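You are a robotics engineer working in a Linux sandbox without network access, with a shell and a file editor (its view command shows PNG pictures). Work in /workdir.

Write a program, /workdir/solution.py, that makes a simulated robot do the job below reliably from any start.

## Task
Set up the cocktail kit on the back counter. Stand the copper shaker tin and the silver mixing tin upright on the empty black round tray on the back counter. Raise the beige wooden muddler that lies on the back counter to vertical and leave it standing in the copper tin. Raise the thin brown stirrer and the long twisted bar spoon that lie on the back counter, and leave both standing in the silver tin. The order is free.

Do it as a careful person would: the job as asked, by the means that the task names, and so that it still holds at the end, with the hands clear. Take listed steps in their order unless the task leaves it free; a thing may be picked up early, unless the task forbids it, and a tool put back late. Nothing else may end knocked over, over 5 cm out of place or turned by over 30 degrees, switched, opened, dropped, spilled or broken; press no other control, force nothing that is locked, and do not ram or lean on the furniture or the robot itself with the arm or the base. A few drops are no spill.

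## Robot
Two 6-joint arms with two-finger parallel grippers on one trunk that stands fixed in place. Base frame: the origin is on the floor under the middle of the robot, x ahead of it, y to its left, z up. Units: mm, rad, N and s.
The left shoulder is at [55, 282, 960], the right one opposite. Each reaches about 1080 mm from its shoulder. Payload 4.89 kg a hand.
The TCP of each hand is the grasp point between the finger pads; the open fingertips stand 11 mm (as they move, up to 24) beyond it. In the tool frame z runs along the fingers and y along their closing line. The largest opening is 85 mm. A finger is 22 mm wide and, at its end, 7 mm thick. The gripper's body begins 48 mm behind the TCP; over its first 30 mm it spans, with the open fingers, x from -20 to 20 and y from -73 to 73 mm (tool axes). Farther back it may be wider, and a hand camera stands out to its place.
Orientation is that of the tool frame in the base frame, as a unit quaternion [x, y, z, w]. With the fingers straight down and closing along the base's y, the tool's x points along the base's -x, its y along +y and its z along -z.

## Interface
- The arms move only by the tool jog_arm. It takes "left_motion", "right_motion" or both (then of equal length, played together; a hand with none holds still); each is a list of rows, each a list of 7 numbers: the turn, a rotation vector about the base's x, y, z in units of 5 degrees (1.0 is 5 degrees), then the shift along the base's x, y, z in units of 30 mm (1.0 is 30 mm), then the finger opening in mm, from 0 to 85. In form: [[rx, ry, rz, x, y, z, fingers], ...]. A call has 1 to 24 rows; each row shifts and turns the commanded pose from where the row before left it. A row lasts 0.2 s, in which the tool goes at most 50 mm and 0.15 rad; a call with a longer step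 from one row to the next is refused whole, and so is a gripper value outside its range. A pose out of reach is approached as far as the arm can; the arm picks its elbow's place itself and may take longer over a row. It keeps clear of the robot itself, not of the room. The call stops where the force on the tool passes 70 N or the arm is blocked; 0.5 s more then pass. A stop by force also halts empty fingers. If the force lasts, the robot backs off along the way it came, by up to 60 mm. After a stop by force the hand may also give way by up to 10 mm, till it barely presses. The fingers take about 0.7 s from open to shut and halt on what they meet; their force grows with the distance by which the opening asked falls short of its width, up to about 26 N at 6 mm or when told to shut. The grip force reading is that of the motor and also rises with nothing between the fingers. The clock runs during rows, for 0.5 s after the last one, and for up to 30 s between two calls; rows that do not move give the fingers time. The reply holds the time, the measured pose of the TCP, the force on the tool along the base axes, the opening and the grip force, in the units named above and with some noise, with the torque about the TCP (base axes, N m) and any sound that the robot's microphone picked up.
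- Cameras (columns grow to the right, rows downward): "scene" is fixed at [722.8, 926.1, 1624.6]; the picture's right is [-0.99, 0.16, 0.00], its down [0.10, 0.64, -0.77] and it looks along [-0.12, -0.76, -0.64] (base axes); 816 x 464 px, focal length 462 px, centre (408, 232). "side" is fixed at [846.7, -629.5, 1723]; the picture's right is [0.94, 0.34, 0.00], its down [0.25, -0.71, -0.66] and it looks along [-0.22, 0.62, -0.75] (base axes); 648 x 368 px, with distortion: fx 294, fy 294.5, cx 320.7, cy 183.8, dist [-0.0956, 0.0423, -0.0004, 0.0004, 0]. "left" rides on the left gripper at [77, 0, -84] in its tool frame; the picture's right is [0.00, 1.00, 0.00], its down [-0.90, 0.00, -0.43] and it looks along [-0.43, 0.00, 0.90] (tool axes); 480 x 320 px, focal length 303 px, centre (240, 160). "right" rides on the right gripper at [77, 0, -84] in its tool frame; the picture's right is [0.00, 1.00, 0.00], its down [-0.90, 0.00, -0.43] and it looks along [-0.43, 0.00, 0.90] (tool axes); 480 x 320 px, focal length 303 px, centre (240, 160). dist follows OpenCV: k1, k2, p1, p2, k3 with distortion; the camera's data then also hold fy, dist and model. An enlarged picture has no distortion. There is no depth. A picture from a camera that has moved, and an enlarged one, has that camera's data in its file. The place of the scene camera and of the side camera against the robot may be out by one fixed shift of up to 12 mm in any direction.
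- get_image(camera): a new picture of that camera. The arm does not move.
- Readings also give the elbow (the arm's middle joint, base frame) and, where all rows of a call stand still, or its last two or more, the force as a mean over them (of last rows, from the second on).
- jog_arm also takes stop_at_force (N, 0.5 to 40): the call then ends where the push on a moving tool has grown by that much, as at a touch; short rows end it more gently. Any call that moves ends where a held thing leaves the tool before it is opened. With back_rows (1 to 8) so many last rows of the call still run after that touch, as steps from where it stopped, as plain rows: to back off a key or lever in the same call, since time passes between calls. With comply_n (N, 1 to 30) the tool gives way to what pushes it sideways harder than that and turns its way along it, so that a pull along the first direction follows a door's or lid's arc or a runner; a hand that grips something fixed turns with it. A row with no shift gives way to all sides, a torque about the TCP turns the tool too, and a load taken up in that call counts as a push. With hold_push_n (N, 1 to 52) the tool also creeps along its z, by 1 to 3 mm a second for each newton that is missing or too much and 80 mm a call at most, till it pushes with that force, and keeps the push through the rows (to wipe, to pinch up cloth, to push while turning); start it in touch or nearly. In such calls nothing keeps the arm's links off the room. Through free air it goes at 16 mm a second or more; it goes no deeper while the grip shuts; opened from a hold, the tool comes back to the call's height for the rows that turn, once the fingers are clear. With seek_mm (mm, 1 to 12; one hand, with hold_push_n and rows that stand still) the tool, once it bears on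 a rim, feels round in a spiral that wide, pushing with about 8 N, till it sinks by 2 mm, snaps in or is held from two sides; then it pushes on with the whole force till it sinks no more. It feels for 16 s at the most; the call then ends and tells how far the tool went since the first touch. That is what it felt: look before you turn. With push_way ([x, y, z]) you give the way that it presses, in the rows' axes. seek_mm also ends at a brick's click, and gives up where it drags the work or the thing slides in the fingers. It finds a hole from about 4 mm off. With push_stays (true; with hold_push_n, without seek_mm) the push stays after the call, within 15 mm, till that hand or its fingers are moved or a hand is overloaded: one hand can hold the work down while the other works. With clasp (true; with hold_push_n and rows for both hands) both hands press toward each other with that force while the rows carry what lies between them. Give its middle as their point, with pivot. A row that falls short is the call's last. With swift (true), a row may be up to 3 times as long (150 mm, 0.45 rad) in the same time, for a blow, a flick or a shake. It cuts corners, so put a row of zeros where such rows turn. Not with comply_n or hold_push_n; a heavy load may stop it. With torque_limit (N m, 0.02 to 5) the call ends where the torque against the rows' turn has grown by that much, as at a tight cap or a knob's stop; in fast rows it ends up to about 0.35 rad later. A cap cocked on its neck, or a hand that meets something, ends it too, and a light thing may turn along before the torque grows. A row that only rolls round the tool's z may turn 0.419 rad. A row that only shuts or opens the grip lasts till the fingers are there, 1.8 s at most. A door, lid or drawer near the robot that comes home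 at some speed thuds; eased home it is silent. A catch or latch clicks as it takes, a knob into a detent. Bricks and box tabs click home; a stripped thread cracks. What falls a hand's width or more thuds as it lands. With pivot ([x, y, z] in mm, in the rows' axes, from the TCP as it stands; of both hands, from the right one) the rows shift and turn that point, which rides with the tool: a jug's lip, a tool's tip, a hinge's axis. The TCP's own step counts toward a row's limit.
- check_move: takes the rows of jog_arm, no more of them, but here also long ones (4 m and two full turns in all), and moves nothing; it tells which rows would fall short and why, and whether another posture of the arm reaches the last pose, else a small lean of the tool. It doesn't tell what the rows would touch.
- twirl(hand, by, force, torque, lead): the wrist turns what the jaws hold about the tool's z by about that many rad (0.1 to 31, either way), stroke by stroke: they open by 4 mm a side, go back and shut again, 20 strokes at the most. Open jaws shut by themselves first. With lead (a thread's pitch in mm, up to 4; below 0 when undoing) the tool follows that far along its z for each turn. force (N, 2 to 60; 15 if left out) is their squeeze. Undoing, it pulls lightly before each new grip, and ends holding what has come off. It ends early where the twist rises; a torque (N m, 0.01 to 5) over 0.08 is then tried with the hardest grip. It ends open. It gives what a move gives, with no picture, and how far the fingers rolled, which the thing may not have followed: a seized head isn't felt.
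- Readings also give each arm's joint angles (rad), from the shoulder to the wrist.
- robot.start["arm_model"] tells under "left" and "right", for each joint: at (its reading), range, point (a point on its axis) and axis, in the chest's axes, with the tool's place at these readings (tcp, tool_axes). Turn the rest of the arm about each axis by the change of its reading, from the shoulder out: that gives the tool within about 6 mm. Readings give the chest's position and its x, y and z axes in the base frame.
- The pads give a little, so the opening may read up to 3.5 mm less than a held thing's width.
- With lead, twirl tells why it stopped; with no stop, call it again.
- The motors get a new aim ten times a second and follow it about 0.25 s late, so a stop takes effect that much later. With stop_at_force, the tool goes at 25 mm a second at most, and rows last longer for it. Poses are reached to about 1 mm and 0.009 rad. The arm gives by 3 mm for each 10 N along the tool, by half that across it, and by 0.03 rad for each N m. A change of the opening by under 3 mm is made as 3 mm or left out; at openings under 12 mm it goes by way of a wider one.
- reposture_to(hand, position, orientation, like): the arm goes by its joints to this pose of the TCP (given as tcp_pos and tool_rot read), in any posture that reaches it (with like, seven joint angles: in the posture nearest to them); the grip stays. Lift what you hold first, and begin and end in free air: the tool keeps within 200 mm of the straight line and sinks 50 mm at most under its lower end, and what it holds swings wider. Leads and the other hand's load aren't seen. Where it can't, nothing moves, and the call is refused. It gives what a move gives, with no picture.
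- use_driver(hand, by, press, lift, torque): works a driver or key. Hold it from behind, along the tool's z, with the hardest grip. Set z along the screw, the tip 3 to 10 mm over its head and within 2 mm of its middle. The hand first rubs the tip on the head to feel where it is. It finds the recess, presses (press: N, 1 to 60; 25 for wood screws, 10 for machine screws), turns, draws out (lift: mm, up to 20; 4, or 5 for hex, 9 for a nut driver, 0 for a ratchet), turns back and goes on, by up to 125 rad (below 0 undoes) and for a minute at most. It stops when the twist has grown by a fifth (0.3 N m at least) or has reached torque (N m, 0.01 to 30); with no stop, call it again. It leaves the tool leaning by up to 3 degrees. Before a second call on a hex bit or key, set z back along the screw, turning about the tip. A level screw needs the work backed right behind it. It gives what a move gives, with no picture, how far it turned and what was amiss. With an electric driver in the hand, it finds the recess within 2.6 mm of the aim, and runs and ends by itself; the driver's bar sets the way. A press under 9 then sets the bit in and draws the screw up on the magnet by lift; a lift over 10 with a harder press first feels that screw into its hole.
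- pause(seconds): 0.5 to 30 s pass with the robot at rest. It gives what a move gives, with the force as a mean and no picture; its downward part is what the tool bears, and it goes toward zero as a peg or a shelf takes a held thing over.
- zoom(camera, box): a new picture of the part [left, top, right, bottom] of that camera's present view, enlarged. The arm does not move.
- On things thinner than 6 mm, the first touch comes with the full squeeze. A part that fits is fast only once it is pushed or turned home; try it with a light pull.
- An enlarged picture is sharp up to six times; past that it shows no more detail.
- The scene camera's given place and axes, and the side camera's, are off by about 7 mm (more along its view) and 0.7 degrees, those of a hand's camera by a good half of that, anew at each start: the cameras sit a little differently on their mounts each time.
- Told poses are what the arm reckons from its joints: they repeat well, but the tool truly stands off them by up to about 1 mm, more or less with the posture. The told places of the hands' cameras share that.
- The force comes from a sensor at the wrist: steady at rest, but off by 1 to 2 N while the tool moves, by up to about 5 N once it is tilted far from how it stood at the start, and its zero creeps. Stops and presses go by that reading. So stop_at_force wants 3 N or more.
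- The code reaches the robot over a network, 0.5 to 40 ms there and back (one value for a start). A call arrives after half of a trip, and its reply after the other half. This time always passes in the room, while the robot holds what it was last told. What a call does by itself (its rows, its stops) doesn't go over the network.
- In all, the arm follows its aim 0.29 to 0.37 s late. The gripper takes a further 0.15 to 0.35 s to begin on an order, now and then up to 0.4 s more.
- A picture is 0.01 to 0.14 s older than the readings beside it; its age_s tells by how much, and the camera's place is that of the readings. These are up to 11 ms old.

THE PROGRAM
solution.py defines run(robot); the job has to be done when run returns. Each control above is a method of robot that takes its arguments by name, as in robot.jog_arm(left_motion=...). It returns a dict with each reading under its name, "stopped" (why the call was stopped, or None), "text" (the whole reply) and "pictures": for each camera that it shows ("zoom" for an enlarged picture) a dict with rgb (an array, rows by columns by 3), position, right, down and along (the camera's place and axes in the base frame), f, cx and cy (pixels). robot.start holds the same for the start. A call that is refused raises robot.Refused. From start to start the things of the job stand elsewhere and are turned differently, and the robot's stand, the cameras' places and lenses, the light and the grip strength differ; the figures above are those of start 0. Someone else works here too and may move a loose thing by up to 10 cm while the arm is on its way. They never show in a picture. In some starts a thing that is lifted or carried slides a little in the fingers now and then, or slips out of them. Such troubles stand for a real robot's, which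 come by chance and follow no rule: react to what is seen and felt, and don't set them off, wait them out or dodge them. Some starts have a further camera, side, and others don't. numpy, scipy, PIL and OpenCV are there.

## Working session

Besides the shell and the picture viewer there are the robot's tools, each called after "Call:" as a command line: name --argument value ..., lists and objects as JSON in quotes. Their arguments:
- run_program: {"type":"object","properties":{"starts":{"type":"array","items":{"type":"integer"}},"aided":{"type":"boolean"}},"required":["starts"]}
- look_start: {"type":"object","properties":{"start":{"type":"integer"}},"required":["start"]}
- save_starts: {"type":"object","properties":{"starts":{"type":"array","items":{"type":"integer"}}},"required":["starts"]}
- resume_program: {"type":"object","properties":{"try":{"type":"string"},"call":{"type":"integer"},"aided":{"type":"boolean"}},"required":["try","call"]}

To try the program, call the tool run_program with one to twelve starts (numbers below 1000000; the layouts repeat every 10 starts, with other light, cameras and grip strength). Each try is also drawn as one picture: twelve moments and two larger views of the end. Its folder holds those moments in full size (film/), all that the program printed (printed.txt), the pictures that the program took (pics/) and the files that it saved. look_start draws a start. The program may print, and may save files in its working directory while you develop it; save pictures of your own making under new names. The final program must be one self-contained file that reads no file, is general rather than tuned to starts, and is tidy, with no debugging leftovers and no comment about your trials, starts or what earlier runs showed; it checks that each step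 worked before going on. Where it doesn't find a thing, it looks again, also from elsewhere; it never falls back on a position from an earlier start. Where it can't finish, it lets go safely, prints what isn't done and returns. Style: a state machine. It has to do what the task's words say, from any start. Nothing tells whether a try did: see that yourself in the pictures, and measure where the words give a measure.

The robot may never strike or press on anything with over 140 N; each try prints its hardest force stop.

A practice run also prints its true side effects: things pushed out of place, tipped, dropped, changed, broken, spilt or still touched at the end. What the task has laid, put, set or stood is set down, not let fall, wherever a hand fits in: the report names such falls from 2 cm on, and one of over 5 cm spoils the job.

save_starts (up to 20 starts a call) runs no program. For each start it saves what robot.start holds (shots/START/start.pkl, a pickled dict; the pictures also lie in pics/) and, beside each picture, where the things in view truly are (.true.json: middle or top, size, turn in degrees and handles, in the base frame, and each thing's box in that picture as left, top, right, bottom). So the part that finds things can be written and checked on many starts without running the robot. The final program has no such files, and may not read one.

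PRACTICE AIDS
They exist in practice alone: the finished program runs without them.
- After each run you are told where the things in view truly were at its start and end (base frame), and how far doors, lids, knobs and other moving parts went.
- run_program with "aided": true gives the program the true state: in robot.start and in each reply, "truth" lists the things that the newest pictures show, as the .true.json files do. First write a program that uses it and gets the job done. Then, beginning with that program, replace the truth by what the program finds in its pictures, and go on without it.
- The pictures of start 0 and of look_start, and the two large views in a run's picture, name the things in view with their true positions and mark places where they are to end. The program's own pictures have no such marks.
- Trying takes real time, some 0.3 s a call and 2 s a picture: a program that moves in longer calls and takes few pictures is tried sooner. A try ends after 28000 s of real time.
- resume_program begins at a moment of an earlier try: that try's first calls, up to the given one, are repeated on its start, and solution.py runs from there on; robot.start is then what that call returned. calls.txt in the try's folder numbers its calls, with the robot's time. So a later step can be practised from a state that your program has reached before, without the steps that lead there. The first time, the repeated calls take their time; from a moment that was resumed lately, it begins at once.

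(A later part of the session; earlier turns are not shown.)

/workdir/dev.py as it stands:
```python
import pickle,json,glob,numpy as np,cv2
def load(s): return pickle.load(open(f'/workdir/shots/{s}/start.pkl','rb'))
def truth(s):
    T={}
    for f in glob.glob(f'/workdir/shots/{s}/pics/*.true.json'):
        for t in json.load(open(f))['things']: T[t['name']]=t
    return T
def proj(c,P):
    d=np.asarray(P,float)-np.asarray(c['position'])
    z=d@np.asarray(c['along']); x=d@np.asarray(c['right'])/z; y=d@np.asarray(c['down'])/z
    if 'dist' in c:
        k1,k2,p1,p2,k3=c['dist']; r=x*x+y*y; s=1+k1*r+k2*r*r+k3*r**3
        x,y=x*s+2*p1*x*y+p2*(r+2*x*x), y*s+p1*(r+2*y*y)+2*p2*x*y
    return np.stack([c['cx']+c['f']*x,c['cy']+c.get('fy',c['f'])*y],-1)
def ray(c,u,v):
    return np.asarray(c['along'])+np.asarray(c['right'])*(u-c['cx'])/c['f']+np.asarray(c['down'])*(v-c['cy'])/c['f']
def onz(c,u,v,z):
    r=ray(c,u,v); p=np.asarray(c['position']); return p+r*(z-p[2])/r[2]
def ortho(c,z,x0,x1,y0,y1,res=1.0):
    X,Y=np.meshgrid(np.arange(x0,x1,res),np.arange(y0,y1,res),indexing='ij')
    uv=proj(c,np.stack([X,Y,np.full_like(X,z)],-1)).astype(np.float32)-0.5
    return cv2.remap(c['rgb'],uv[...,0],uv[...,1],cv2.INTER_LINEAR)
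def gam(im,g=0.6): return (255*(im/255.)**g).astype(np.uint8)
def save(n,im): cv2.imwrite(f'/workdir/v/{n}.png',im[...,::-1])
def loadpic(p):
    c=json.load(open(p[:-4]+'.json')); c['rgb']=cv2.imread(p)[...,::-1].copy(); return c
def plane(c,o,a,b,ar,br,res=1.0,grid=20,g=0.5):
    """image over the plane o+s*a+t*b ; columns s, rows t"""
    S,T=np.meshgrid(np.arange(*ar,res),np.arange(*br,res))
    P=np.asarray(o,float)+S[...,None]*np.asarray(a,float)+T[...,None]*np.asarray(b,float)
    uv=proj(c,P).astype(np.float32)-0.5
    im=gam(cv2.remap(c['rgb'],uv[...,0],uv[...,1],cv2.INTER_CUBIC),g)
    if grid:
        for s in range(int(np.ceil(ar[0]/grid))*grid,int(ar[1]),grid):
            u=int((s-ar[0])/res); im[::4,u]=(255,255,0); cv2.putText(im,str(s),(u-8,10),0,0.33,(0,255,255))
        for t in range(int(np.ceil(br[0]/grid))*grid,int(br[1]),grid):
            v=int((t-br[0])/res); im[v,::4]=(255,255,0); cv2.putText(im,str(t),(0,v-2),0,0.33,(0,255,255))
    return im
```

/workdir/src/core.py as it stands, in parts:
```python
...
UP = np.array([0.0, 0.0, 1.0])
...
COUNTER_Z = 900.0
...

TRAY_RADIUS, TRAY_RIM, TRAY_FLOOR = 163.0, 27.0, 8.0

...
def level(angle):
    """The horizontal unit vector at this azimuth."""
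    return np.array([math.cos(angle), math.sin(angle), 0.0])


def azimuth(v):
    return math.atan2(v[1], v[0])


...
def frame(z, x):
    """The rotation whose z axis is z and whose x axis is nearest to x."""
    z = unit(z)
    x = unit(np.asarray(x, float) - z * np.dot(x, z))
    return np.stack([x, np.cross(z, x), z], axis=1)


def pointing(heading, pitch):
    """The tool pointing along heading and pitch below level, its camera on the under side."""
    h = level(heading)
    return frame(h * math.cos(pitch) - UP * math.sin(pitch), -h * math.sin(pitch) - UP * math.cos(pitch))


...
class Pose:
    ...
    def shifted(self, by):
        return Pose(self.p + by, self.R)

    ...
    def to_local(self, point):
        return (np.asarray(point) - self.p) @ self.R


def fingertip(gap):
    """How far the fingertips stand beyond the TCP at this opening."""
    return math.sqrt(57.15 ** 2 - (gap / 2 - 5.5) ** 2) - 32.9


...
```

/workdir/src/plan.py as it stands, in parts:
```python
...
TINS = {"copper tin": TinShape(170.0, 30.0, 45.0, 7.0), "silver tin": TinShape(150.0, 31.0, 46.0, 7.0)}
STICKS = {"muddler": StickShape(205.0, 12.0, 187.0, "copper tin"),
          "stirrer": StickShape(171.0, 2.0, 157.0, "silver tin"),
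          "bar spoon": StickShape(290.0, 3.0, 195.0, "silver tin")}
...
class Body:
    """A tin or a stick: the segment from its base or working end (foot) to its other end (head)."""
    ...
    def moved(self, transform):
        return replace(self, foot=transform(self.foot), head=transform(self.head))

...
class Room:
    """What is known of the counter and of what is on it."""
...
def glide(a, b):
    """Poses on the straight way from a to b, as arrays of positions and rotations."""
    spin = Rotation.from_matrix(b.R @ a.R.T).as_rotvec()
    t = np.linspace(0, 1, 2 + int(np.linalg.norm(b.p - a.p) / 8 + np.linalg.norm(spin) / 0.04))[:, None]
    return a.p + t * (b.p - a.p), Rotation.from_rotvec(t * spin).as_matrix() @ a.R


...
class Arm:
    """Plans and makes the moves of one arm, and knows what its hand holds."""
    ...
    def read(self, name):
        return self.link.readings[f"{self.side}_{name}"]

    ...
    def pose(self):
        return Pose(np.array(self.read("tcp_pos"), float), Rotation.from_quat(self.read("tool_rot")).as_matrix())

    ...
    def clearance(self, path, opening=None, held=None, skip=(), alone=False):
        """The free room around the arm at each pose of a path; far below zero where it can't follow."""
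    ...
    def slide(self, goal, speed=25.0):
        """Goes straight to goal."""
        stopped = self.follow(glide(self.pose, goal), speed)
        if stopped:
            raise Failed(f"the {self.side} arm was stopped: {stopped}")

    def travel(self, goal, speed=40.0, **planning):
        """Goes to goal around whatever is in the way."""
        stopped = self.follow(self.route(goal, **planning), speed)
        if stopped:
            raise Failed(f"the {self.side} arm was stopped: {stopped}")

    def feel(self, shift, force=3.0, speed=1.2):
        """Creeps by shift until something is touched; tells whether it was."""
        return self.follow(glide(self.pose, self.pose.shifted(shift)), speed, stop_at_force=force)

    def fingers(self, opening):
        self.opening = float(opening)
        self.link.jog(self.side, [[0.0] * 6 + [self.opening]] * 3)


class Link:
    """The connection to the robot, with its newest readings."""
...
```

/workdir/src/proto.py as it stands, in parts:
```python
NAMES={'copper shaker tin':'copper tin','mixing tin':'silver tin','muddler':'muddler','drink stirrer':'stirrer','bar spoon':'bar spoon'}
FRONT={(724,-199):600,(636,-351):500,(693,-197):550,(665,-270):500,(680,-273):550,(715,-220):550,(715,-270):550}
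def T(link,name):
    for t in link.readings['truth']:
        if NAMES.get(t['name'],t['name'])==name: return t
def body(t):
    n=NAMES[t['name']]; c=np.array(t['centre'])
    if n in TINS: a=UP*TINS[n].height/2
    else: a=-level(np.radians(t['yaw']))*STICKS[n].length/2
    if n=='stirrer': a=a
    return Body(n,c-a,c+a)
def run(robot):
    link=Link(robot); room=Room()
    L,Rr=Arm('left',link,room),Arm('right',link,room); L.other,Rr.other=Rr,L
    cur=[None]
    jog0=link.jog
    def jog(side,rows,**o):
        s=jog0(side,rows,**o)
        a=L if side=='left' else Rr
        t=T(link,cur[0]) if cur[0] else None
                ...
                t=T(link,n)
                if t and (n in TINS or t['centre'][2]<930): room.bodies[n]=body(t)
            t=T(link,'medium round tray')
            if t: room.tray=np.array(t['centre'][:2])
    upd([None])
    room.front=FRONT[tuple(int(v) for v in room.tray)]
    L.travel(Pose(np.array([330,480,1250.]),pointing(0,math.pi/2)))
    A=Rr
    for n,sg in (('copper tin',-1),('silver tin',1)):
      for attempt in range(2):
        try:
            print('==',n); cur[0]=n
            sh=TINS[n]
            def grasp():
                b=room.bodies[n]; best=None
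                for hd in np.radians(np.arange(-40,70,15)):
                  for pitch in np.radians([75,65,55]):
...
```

View /workdir/runs/005_start0/film.png

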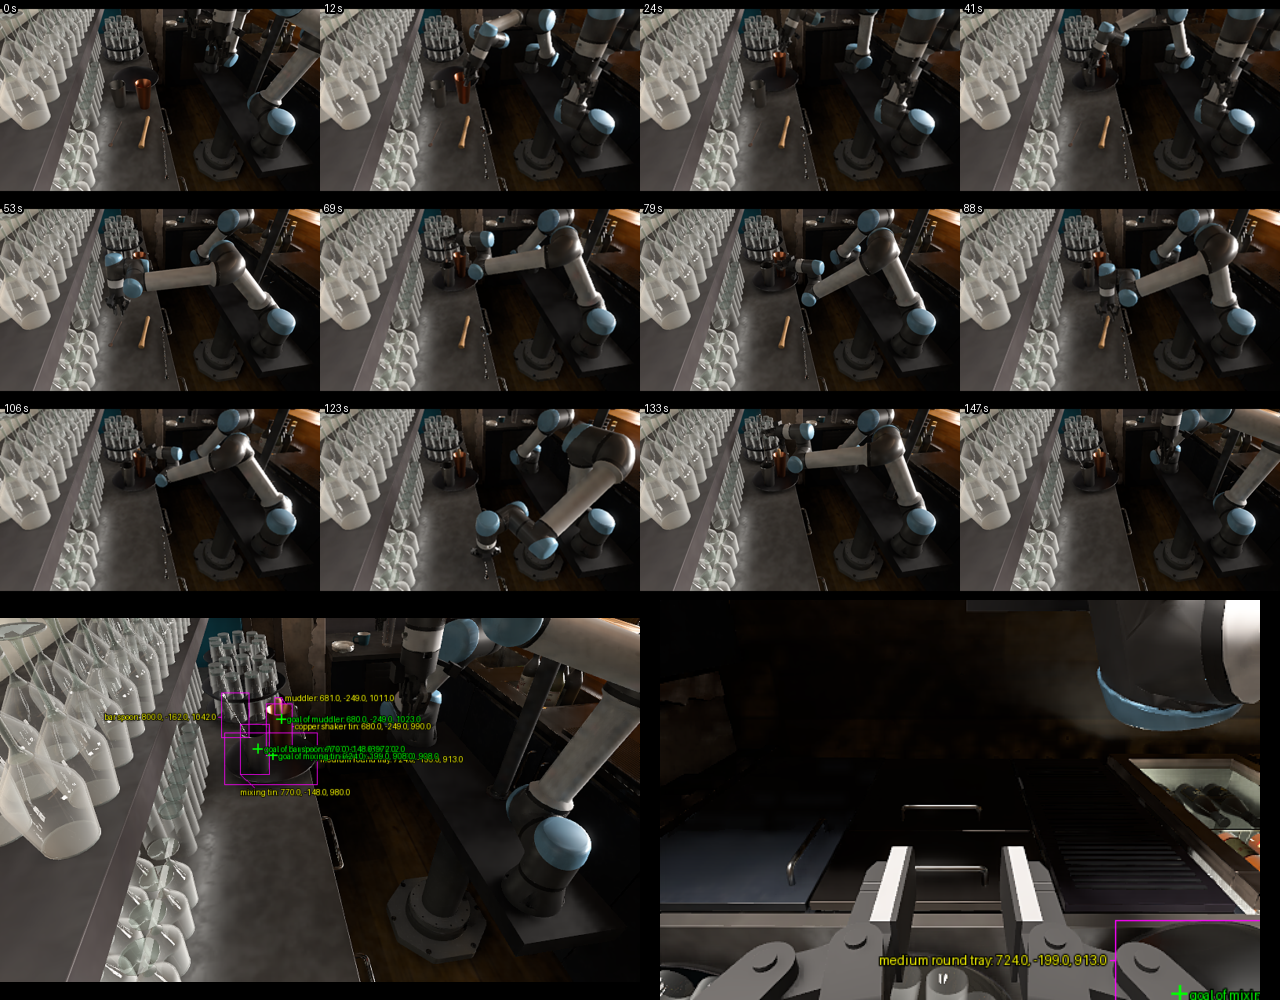

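```bash
cd /workdir
python3 - <<'E'
s=open('src/proto.py').read()
a=s.index("def run(robot):")
s=s[:a]+'''
import pickle
def run(robot):
    data=[]
    try: go(robot,data)
    finally: pickle.dump(data,open('data.pkl','wb'))
def go(robot,data):
    link=Link(robot); room=Room()
    L,Rr=Arm('left',link,room),Arm('right',link,room); L.other,Rr.other=Rr,L
    cur=[None]; known={}
    def note():
        for t in link.readings.get('truth') or []:
            n=NAMES.get(t['name'],t['name'])
            if n in known and n!=cur[0] and np.linalg.norm(np.subtract(known[n]['centre'],t['centre']))>4: print('MOVED',n,known[n]['centre'],t['centre'])
            known[n]=t
    jog0=link.jog
    def jog(side,rows,**o):
        s=jog0(side,rows,**o)
        a=L if side=='left' else Rr
        t=T(link,cur[0]) if cur[0] else None
        print('  %.1f'%link.readings['clock'],side[0],len(rows),a.pose.p,'F',a.read('force'),'gap',a.read('finger_gap'),a.read('grip_force'),(s or '')[:110],'nt',len(link.readings['truth']), (a.pose.to_local(t['centre']).round().tolist(),t['centre'],t['yaw'],t['tilt']) if t else '')
        note()
        return s
    link.jog=jog
    def upd(cams,tag=''):
        for c in cams:
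            if c:
                r=robot.get_image(camera=c); link.readings['truth']=r['truth']; note()
                t=T(link,cur[0]) if cur[0] else None
                print('   pic',c,tag,'nt',len(r['truth']),(t['centre'],t['yaw'],t['tilt']) if t else '')
                data.append(dict(tag=tag,cam=c,pic=r['pictures'][c],truth=r['truth'],known=dict(known),cur=cur[0],readings={k:v for k,v in link.readings.items() if k.startswith(('left_','right_'))},held=L.held and (L.held.foot,L.held.head)))
            note()
            for n in list(TINS)+list(STICKS):
                t=T(link,n)
                if t and (n in TINS or t['centre'][2]<930) and not (n==cur[0] and (L.held or Rr.held)): room.bodies[n]=body(t)
            t=T(link,'medium round tray')
            if t: room.tray=np.array(t['centre'][:2])
    upd([None])
    F=room.front=FRONT[tuple(int(v) for v in room.tray)]
    if F==500 and room.bodies['copper tin'].foot[0]>700: F=550
    sv=pointing(0,math.radians(78))
    L.travel(Pose(np.array([F-20,430,1240.]),sv)); upd(['left'],'survey')
    Rr.travel(Pose(np.array([F-20,-260,1240.]),sv)); upd(['right'],'survey')
    L.travel(Pose(np.array([F-20,160,1240.]),sv)); upd(['left'],'survey')
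    L.travel(Pose(np.array([F-60,480,1240.]),sv))
    Rr.travel(Pose(np.array([F-20,-20,1240.]),sv)); upd(['right'],'survey')
    A=Rr
    for n,sg in (('silver tin',-1),('copper tin',1)):
      for attempt in range(2):
        try:
            print('==',n); cur[0]=n
            sh=TINS[n]
            def grasp():
                b=room.bodies[n]; best=None
                for hd in np.radians(np.arange(-40,70,15)):
                  for pitch in np.radians([75,65,55]):
                    for side in (-1,1):
                        out=level(hd+side*math.pi/2); tau=math.atan((sh.mouth-sh.foot)/sh.height)
                        w=-(UP*math.cos(tau)+out*math.sin(tau)); h=level(hd)
                        R=frame(w*math.sin(pitch)+h*math.cos(pitch),-h*math.sin(pitch)+w*math.cos(pitch))
                        g=Pose(b.head+out*(sh.mouth-1.5)+w*16-R[:,2]*6,R)
                        spot=np.r_[room.tray+sg*68*np.array([0.64,0.77]),COUNTER_Z+8]
                        c=A.clearance(glide(g.shifted(UP*60),g),36,skip=(n,)).min()
                        e=g.shifted(spot-b.foot)
                        c=min(c,A.clearance(glide(e.shifted(UP*60),e),36,skip=(n,)).min())
                        sc=min(c,40)-abs(hd-0.3)*5-abs(pitch-1.2)*10
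                        if best is None or sc>best[0]: best=(sc,g,c,hd,pitch,side)
                print(np.round(best[2:],2)); return best[1]
            g=grasp(); A.opening=85
            A.travel(g.shifted(UP*110))
            upd(('right','scene'),'hover'); g=grasp(); A.opening=36
            A.travel(g.shifted(UP*55),room_wanted=10)
            upd(('right',),'near')
            A.slide(g,15); A.fingers(0)
            b=room.bodies.pop(n); A.held=b.moved(A.pose.to_local)
            A.slide(A.pose.shifted(UP*45),10)
            upd(('right',),'lifted')
            spot=np.r_[room.tray+sg*68*np.array([0.64,0.77]),COUNTER_Z+45]
            goal=g.shifted(spot-b.foot)
            A.travel(goal,speed=25,room_wanted=12,low=True)
            upd(('right',),'carried')
            A.slide(A.pose.shifted(-UP*30),10)
            A.feel(-UP*16)
            A.fingers(30); A.held=None
            room.bodies[n]=b.moved(lambda p:p+spot-b.foot-UP*40)
            A.slide(A.pose.shifted(UP*70),15); A.opening=85
            A.travel(Pose(np.array([F-20,-260 if sg>0 else -100,1240.]),sv)); upd(('right',),'placed')
            break
        except Failed as e:
            print('FAILED',e); A.held=None; A.fingers(36); A.slide(A.pose.shifted(UP*70)); A.travel(Pose(np.array([F-20,-100,1240.]),sv)); upd(('right','scene'),'failed')
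    def watch(tin):
        R=pointing(math.radians(80),math.radians(58))
        eye=np.r_[tin.foot[:2]-300*level(math.radians(80))[:2],1340]
        Rr.travel(Pose(eye-R@[77,0,-84],R))
    for n in ('stirrer','muddler','bar spoon'):
      for attempt in range(2):
        try:
            print('==',n); cur[0]=n
            sh=STICKS[n]; gap=26 if sh.radius<5 else 50
            watch(room.bodies[sh.tin])
            def grasp():
                b=room.bodies[n]; best=None
                for flip in (0,1):
                  bb=Body(n,b.head,b.foot) if flip else b
                  for th in (5,-5):
                    for dy in (0,0.1,-0.1):
                      R=pointing(azimuth(bb.axis)+dy,math.radians(90+th))
                      pt=bb.foot+bb.axis*sh.grip; pt[2]=COUNTER_Z+11*abs(math.sin(math.radians(th)))
                      g=Pose(pt-R[:,2]*fingertip(gap),R)
                      c=L.clearance(glide(g.shifted(UP*60),g),gap,skip=('counter',n)).min()
                      sc=min(c,15)-flip*10-abs(th-10)*0.2-abs(dy)*20
                      if best is None or sc>best[0]: best=(sc,g,bb,th,flip,c)
                print(np.round(best[3:],1)); return best[1:4]
            g,b,th=grasp(); L.opening=85
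            L.travel(g.shifted(UP*90))
            upd(('left','scene'),'hover'); g,b,th=grasp(); L.opening=gap
            L.travel(g.shifted(UP*40),room_wanted=10)
            upd(('left',),'near')
            L.slide(g.shifted(UP*6),15)
            L.feel(-UP*12,speed=1.0)
            L.slide(L.pose.shifted(UP*(0.8 if sh.radius<5 else 2.5)))
            L.fingers(0)
            room.bodies.pop(n); L.held=b.moved(L.pose.to_local)
            L.slide(L.pose.shifted(UP*40),8)
            upd(('left',),'lifted'); upd(('right',),'empty')
            tin=room.bodies[sh.tin]
            best=None
            for hd in np.radians(np.arange(-70,20,10)):
                ax=L.held.axis
                pitch=math.atan2(-ax[2],-ax[0])
                R=pointing(hd,pitch+(0.1 if n=='stirrer' else 0))
                low=Pose(tin.foot+UP*4-R@L.held.foot-(level(hd)*8 if n=='stirrer' else 0),R); high=low.shifted(UP*(TINS[sh.tin].height+15))
                c=L.clearance(glide(high,low),skip=(sh.tin,'tray'),held=None).min()
                sc=min(c,40)-abs(hd+0.4)*10
                if best is None or sc>best[0]: best=(sc,low,high,hd,c,pitch)
            print(np.round(best[3:],2)); _,low,high=best[:3]
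            L.travel(high,speed=30,room_wanted=20)
            upd(['right'],'above')
            L.slide(low.shifted(UP*10),15)
            L.feel(-UP*10)
            upd(['right'],'in')
            L.fingers(gap+10); L.held=None
            L.slide(L.pose.shifted(-low.R[:,2]*70+UP*10),10)
            L.opening=85
            L.travel(Pose(np.array([F-20,300,1240.]),sv))
            upd(['right','left'],'done')
            break
        except Failed as e:
            print('FAILED',e); L.held=None; L.fingers(50); L.slide(L.pose.shifted(UP*30)); L.travel(Pose(np.array([F-20,200,1240.]),sv)); upd(('left','scene'),'failed')
    Rr.travel(Pose(np.array([F-20,-260,1240.]),sv)); upd(('right',),'final')
'''
open('src/proto.py','w').write(s)
E
sed -i 's/TRAY_FLOOR = 163.0, 27.0, 8.0/TRAY_FLOOR = 163.0, 27.0, 5.0/' src/core.py
cat src/core.py src/plan.py src/proto.py > solution.py
cat > mock.py <<'E'
# kinematic stand-in for the robot: checks that the planning runs through
import sys,numpy as np,dev,time
from scipy.spatial.transform import Rotation as Ro
class Mock:
    class Refused(Exception): pass
    def __init__(s,k):
        s.start=dev.load(k); s.start['truth']=list(dev.truth(k).values()); s.r={k:v for k,v in s.start.items() if k not in('pictures','arm_model')}
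        s.r['truth']=[]
    def jog_arm(s,**k):
        for h in('left','right'):
            rows=k.get(h+'_motion')
            if not rows: continue
            assert len(rows)<=24
            for r in rows:
                assert np.linalg.norm(r[3:6])*30<=50 and np.radians(np.linalg.norm(r[:3])*5)<=0.15,r
                s.r[h+'_tcp_pos']=(np.array(s.r[h+'_tcp_pos'])+np.array(r[3:6])*30).round(2).tolist()
                s.r[h+'_tool_rot']=(Ro.from_rotvec(np.radians(r[:3])*5)*Ro.from_quat(s.r[h+'_tool_rot'])).as_quat().tolist()
                s.r[h+'_finger_gap']=r[6]; s.r['clock']+=0.2
        return dict(s.r)
    def get_image(s,camera): return dict(truth=[],pictures={camera:None})
if __name__=='__main__':
    exec(open('solution.py').read())
    for k in sys.argv[1:]:
        print('#########',k); t=time.time(); go(Mock(int(k)),[]); print('time',time.time()-t)
E
python3 mock.py 0 1 2 3 4 5 6 7 8 9 2>&1 | grep -v '^  ' | tr '\n' ' ' | sed 's/#########/\n/g'
```

```text
 0 == silver tin [20.88 -0.17  1.31 -1.  ] FAILED the right arm has no room at [ 822.   11. 1150.] == silver tin [20.88 -0.17  1.31 -1.  ] FAILED the right arm has no room at [ 822.   11. 1150.] == copper tin [48.8   0.35  1.31  1.  ] [48.8   0.35  1.31  1.  ] == stirrer FAILED the right arm has no room at [ 798. -133. 1310.] == stirrer FAILED the right arm has no room at [ 798. -133. 1310.] == muddler [ 5.   0.  54.9] [ 5.   0.  54.9] [-0.35 58.49  0.09] == bar spoon FAILED the right arm has no room at [ 798. -133. 1310.] == bar spoon FAILED the right arm has no room at [ 798. -133. 1310.] time 2.2935776710510254 
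 1 == silver tin [26.54 -0.7   1.13  1.  ] FAILED the right arm has no room at [ 730.   51. 1149.] == silver tin [26.54 -0.7   1.13  1.  ] FAILED the right arm has no room at [ 730.   51. 1149.] == copper tin [54.83  0.35  1.13  1.  ] [54.83  0.35  1.13  1.  ] == stirrer [ 5.  0. 25.] [ 5.  0. 25.] [-0.35 45.71  0.09] == muddler [ 5.   0.  32.8] [ 5.   0.  32.8] [-0.35 55.37  0.09] == bar spoon [  5.    0.  103.6] [  5.    0.  103.6] [-0.35 56.87  0.09] time 4.224786281585693 
 2 == silver tin [40.42 -0.7   1.13 -1.  ] FAILED the right arm has no room at [ 781.   82. 1149.] == silver tin [40.42 -0.7   1.13 -1.  ] FAILED the right arm has no room at [ 781.   82. 1149.] == copper tin [48.08  0.35  1.31  1.  ] [48.08  0.35  1.31  1.  ] == stirrer FAILED the right arm has no room at [ 778.  -73. 1310.] == stirrer FAILED the right arm has no room at [ 778.  -73. 1310.] == muddler [ 5.  0. 61.] [ 5.  0. 61.] [-0.35 54.28  0.09] == bar spoon FAILED the right arm has no room at [ 778.  -73. 1310.] == bar spoon FAILED the right arm has no room at [ 778.  -73. 1310.] time 2.1866445541381836 
 3 == silver tin [37.61  0.35  1.13  1.  ] [37.61  0.35  1.13  1.  ] == copper tin [39.81  0.35  1.13  1.  ] [39.81  0.35  1.13  1.  ] == stirrer [ 5.   1.  41.5] [ 5.   1.  41.5] [-0.35 68.51  0.09] == muddler [ 5.  0. 93.] [ 5.  0. 93.] [-0.35 53.43  0.09] == bar spoon [  5.    0.  119.8] [  5.    0.  119.8] [-0.35 79.56  0.09] time 6.010847330093384 
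 4 == silver tin [24.81 -0.44  1.13  1.  ] FAILED the right arm has no room at [ 788.   49. 1149.] == silver tin [24.81 -0.44  1.13  1.  ] FAILED the right arm has no room at [ 788.   49. 1149.] == copper tin [41.18  0.35  1.13  1.  ] [41.18  0.35  1.13  1.  ] == stirrer [ 5.   0.  41.5] [ 5.   0.  41.5] [-0.35 45.23  0.09] == muddler [  5.    0.  118.8] [  5.    0.  118.8] [-0.35 56.79  0.09] == bar spoon [  5.    0.  134.7] [  5.    0.  134.7] [-0.35 56.64  0.09] time 4.113893747329712 
 5 == silver tin [29.16 -0.17  0.96  1.  ] [29.16 -0.17  0.96  1.  ] == copper tin [50.2   0.35  1.31  1.  ] [50.2   0.35  1.31  1.  ] == stirrer [ 5.   0.  13.4] [ 5.   0.  13.4] [-0.35 68.3   0.09] == muddler [  5.    0.  132.2] [  5.    0.  132.2] [-0.35 52.49  0.09] == bar spoon [ 5.   0.  57.7] [ 5.   0.  57.7] [-0.35 79.67  0.09] time 5.475858926773071 
 6 == silver tin [51.05 -0.7   0.96  1.  ] FAILED the right arm has no room at [ 787.   11. 1149.] == silver tin [51.05 -0.7   0.96  1.  ] FAILED the right arm has no room at [ 787.   11. 1149.] == copper tin [40.7   0.35  1.13  1.  ] [40.7   0.35  1.13  1.  ] == stirrer [ 5.   1.  39.9] [ 5.   1.  39.9] [-0.17 38.68  0.09] == muddler [ 5.   0.  71.8] [ 5.   0.  71.8] [-0.35 52.76  0.09] == bar spoon [  5.    0.  131.3] [  5.    0.  131.3] [-0.35 56.65  0.09] time 4.389380931854248 
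 7 == silver tin [36.16 -0.44  0.96  1.  ] [36.16 -0.44  0.96  1.  ] == copper tin [39.77  0.35  1.13  1.  ] [39.77  0.35  1.13  1.  ] == stirrer [ 5.   0.  18.5] [ 5.   0.  18.5] [-0.35 68.47  0.09] == muddler [ 5.   0.  79.3] [ 5.   0.  79.3] [-0.35 53.38  0.09] == bar spoon [  5.    0.  103.6] [  5.    0.  103.6] [-0.35 79.51  0.09] time 5.986111640930176 
 8 == silver tin [30.5   0.61  1.13  1.  ] [30.5   0.61  1.13  1.  ] == copper tin [40.73  0.35  1.13  1.  ] [40.73  0.35  1.13  1.  ] == stirrer [ 5.   0.  75.6] [ 5.   0.  75.6] [-0.35 67.67  0.09] == muddler [ 5.   0.  98.9] [ 5.   0.  98.9] [-0.35 53.44  0.09] == bar spoon [ 5.   0.  84.1] [ 5.   0.  84.1] [-0.35 79.68  0.09] time 6.458390474319458 
 9 == silver tin [40.99 -0.44  0.96  1.  ] [40.99 -0.44  0.96  1.  ] == copper tin [39.81  0.35  1.13  1.  ] [39.81  0.35  1.13  1.  ] == stirrer [ 5.   0.  74.1] [ 5.   0.  74.1] [-0.35 68.57  0.09] == muddler [ 5.   0.  94.8] [ 5.   0.  94.8] [-0.35 53.45  0.09] == bar spoon [  5.    0.  100.8] [  5.    0.  100.8] [-0.35 79.4   0.09] time 5.442340850830078 
```

```bash
cd /workdir; python3 - <<'E'
s=open('src/proto.py').read()
s=s.replace("(('silver tin',-1),('copper tin',1))","(('copper tin',-1),('silver tin',1))")
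s=s.replace("c=A.clearance(glide(g.shifted(UP*60),g),36,skip=(n,)).min()","c=A.clearance(glide(g.shifted(UP*90),g),36,skip=(n,)).min()").replace("A.travel(g.shifted(UP*110))","A.travel(g.shifted(UP*90))")
a=s.index("    def watch(tin):"); b=s.index("    for n in ('stirrer'")
s=s[:a]+'''    def watch(tin):
        best=None
        for hd in (90,80,70,60):
          for z in (1340,1310,1280,1250):
            for d in (280,320):
              R=pointing(math.radians(hd),math.atan2(z-1150,d)+0.444)
              eye=np.r_[tin.foot[:2]-d*level(math.radians(hd))[:2],z]
              g=Pose(eye-R@[77,0,-84],R)
              c=Rr.clearance(glide(g,g),85,alone=True).min()
              sc=min(c,25)-abs(hd-80)*0.3+(z-1340)*0.08-(d-280)*0.03
              if best is None or sc>best[0]: best=(sc,g,hd,z,d,c)
        print('watch',np.round(best[2:])); Rr.opening=85
        Rr.travel(best[1])
'''+s[b:]
s=s.replace("-260 if sg>0 else -100","-260 if sg>0 else -150")
open('src/proto.py','w').write(s)
E
cat src/core.py src/plan.py src/proto.py > solution.py;python3 mock.py 0 1 2 3 4 5 6 7 8 9 2>&1 | grep -v '^  ' | tr '\n' ' ' | sed 's/#########/\n/g' | tr -s ' '
```

```text
 0 == copper tin [65.86 0.35 1.13 1. ] [65.86 0.35 1.13 1. ] == silver tin [37.52 0.35 1.13 1. ] [37.52 0.35 1.13 1. ] == stirrer watch [ 80. 1340. 280. 59.] [ 5. 0. 48.3] [ 5. 0. 48.3] [-0.52 51.36 0.09] == muddler watch [ 80. 1340. 280. 33.] [ 5. 0. 54.9] [ 5. 0. 54.9] [-0.35 73.21 0.09] == bar spoon watch [ 80. 1340. 280. 59.] [ 5. 0. 228.2] [ 5. 0. 228.2] [-0.35 49.76 0.09] time 4.714679718017578 
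 1 == copper tin [102.45 0.35 1.13 1. ] [102.45 0.35 1.13 1. ] == silver tin [44.57 0.35 1.13 1. ] [44.57 0.35 1.13 1. ] == stirrer watch [ 80. 1340. 280. 59.] [ 5. 0. 25.] [ 5. 0. 25.] [-0.52 51.03 0.09] == muddler watch [ 80. 1340. 280. 33.] [ 5. 0. 32.8] [ 5. 0. 32.8] [-0.52 54.77 0.09] == bar spoon watch [ 80. 1340. 280. 59.] [ 5. 0. 103.6] [ 5. 0. 103.6] [-0.35 49.78 0.09] time 5.0764477252960205 
 2 == copper tin [44.99 0.35 1.13 1. ] [44.99 0.35 1.13 1. ] == silver tin [24.95 0.35 0.96 1. ] [24.95 0.35 0.96 1. ] == stirrer watch [ 80. 1340. 280. 59.] [ 5. 0. 37.1] [ 5. 0. 37.1] [-0.52 50.48 0.09] == muddler watch [ 80. 1340. 280. 33.] [ 5. 0. 61.] [ 5. 0. 61.] [-0.35 71.39 0.09] == bar spoon watch [ 80. 1340. 280. 59.] [ 5. 0. 103.6] [ 5. 0. 103.6] [-0.35 49.77 0.09] time 4.991218566894531 
 3 == copper tin [46.47 0.35 1.13 1. ] [46.47 0.35 1.13 1. ] == silver tin [42.66 0.35 1.13 1. ] [42.66 0.35 1.13 1. ] == stirrer watch [ 80. 1340. 280. 51.] [ 5. 1. 41.5] [ 5. 1. 41.5] [-0.52 50.23 0.09] == muddler watch [ 80. 1340. 280. 33.] [ 5. 0. 93.] [ 5. 0. 93.] [-0.35 71.43 0.09] == bar spoon watch [ 80. 1340. 280. 51.] [ 5. 0. 119.8] [ 5. 0. 119.8] [-0.35 49.78 0.09] time 4.557270288467407 
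 4 == copper tin [82.05 0.35 1.13 1. ] [82.05 0.35 1.13 1. ] == silver tin [44.02 0.35 1.13 1. ] [44.02 0.35 1.13 1. ] == stirrer watch [ 80. 1340. 280. 59.] [ 5. 0. 41.5] [ 5. 0. 41.5] [-0.52 51.36 0.09] == muddler watch [ 80. 1340. 280. 33.] [ 5. 0. 118.8] [ 5. 0. 118.8] [-0.35 71.55 0.09] == bar spoon watch [ 80. 1340. 280. 59.] [ 5. 0. 149.2] [ 5. 0. 149.2] [-0.35 49.77 0.09] time 4.653988599777222 
 5 == copper tin [42.41 0.61 1.13 1. ] [42.41 0.61 1.13 1. ] == silver tin [66.6 0.09 1.13 1. ] [66.6 0.09 1.13 1. ] == stirrer watch [ 80. 1340. 280. 51.] [ 5. 0. 13.4] [ 5. 0. 13.4] [-0.52 50.24 0.09] == muddler watch [ 80. 1340. 280. 33.] [ 5. 0. 132.2] [ 5. 0. 132.2] [-0.35 68.18 0.09] == bar spoon watch [ 80. 1340. 280. 51.] [ 5. 0. 57.7] [ 5. 0. 57.7] [-0.35 49.77 0.09] time 4.805218458175659 
 6 == copper tin [46.01 0.35 1.13 1. ] [46.01 0.35 1.13 1. ] == silver tin [43.57 0.35 1.13 1. ] [43.57 0.35 1.13 1. ] == stirrer watch [ 80. 1340. 280. 51.] [ 5. 1. 39.9] [ 5. 1. 39.9] [-0.52 50.25 0.09] == muddler watch [ 80. 1340. 280. 33.] [ 5. 0. 71.8] [ 5. 0. 71.8] [-0.35 71.43 0.09] == bar spoon watch [ 80. 1340. 280. 51.] [ 5. 0. 131.3] [ 5. 0. 131.3] [-0.35 49.76 0.09] time 4.769739389419556 
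 7 == copper tin [46.57 0.35 1.13 1. ] [46.57 0.35 1.13 1. ] == silver tin [42.62 0.35 1.13 1. ] [42.62 0.35 1.13 1. ] == stirrer watch [ 80. 1340. 280. 51.] [ 5. 0. 18.5] [ 5. 0. 18.5] [-0.52 50.19 0.09] == muddler watch [ 80. 1340. 280. 33.] [ 5. 0. 79.3] [ 5. 0. 79.3] [-0.35 71.37 0.09] == bar spoon watch [ 80. 1340. 280. 51.] [ 5. 0. 103.6] [ 5. 0. 103.6] [-0.35 49.78 0.09] time 4.532569885253906 
 8 == copper tin [46.03 0.35 1.13 1. ] [46.03 0.35 1.13 1. ] == silver tin [43.6 0.35 1.13 1. ] [43.6 0.35 1.13 1. ] == stirrer watch [ 80. 1340. 280. 51.] [ 5. 0. 75.6] [ 5. 0. 75.6] [-0.7 49.47 0.09] == muddler watch [ 80. 1340. 280. 33.] [ 5. 0. 98.9] [ 5. 0. 98.9] [-0.35 71.42 0.09] == bar spoon watch [ 80. 1340. 280. 51.] [ 5. 0. 84.1] [ 5. 0. 84.1] [-0.35 49.78 0.09] time 5.0512049198150635 
 9 == copper tin [46.5 0.35 1.13 1. ] [46.5 0.35 1.13 1. ] == silver tin [42.67 0.35 1.13 1. ] [42.67 0.35 1.13 1. ] == stirrer watch [ 80. 1340. 280. 51.] [ 5. 0. 74.1] [ 5. 0. 74.1] [-0.52 50.29 0.09] == muddler watch [ 80. 1340. 280. 33.] [ 5. 0. 94.8] [ 5. 0. 94.8] [-0.35 71.48 0.09] == bar spoon watch [ 80. 1340. 280. 51.] [ 5. 0. 100.8] [ 5. 0. 100.8] [-0.35 49.78 0.09] time 4.520032644271851 
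```

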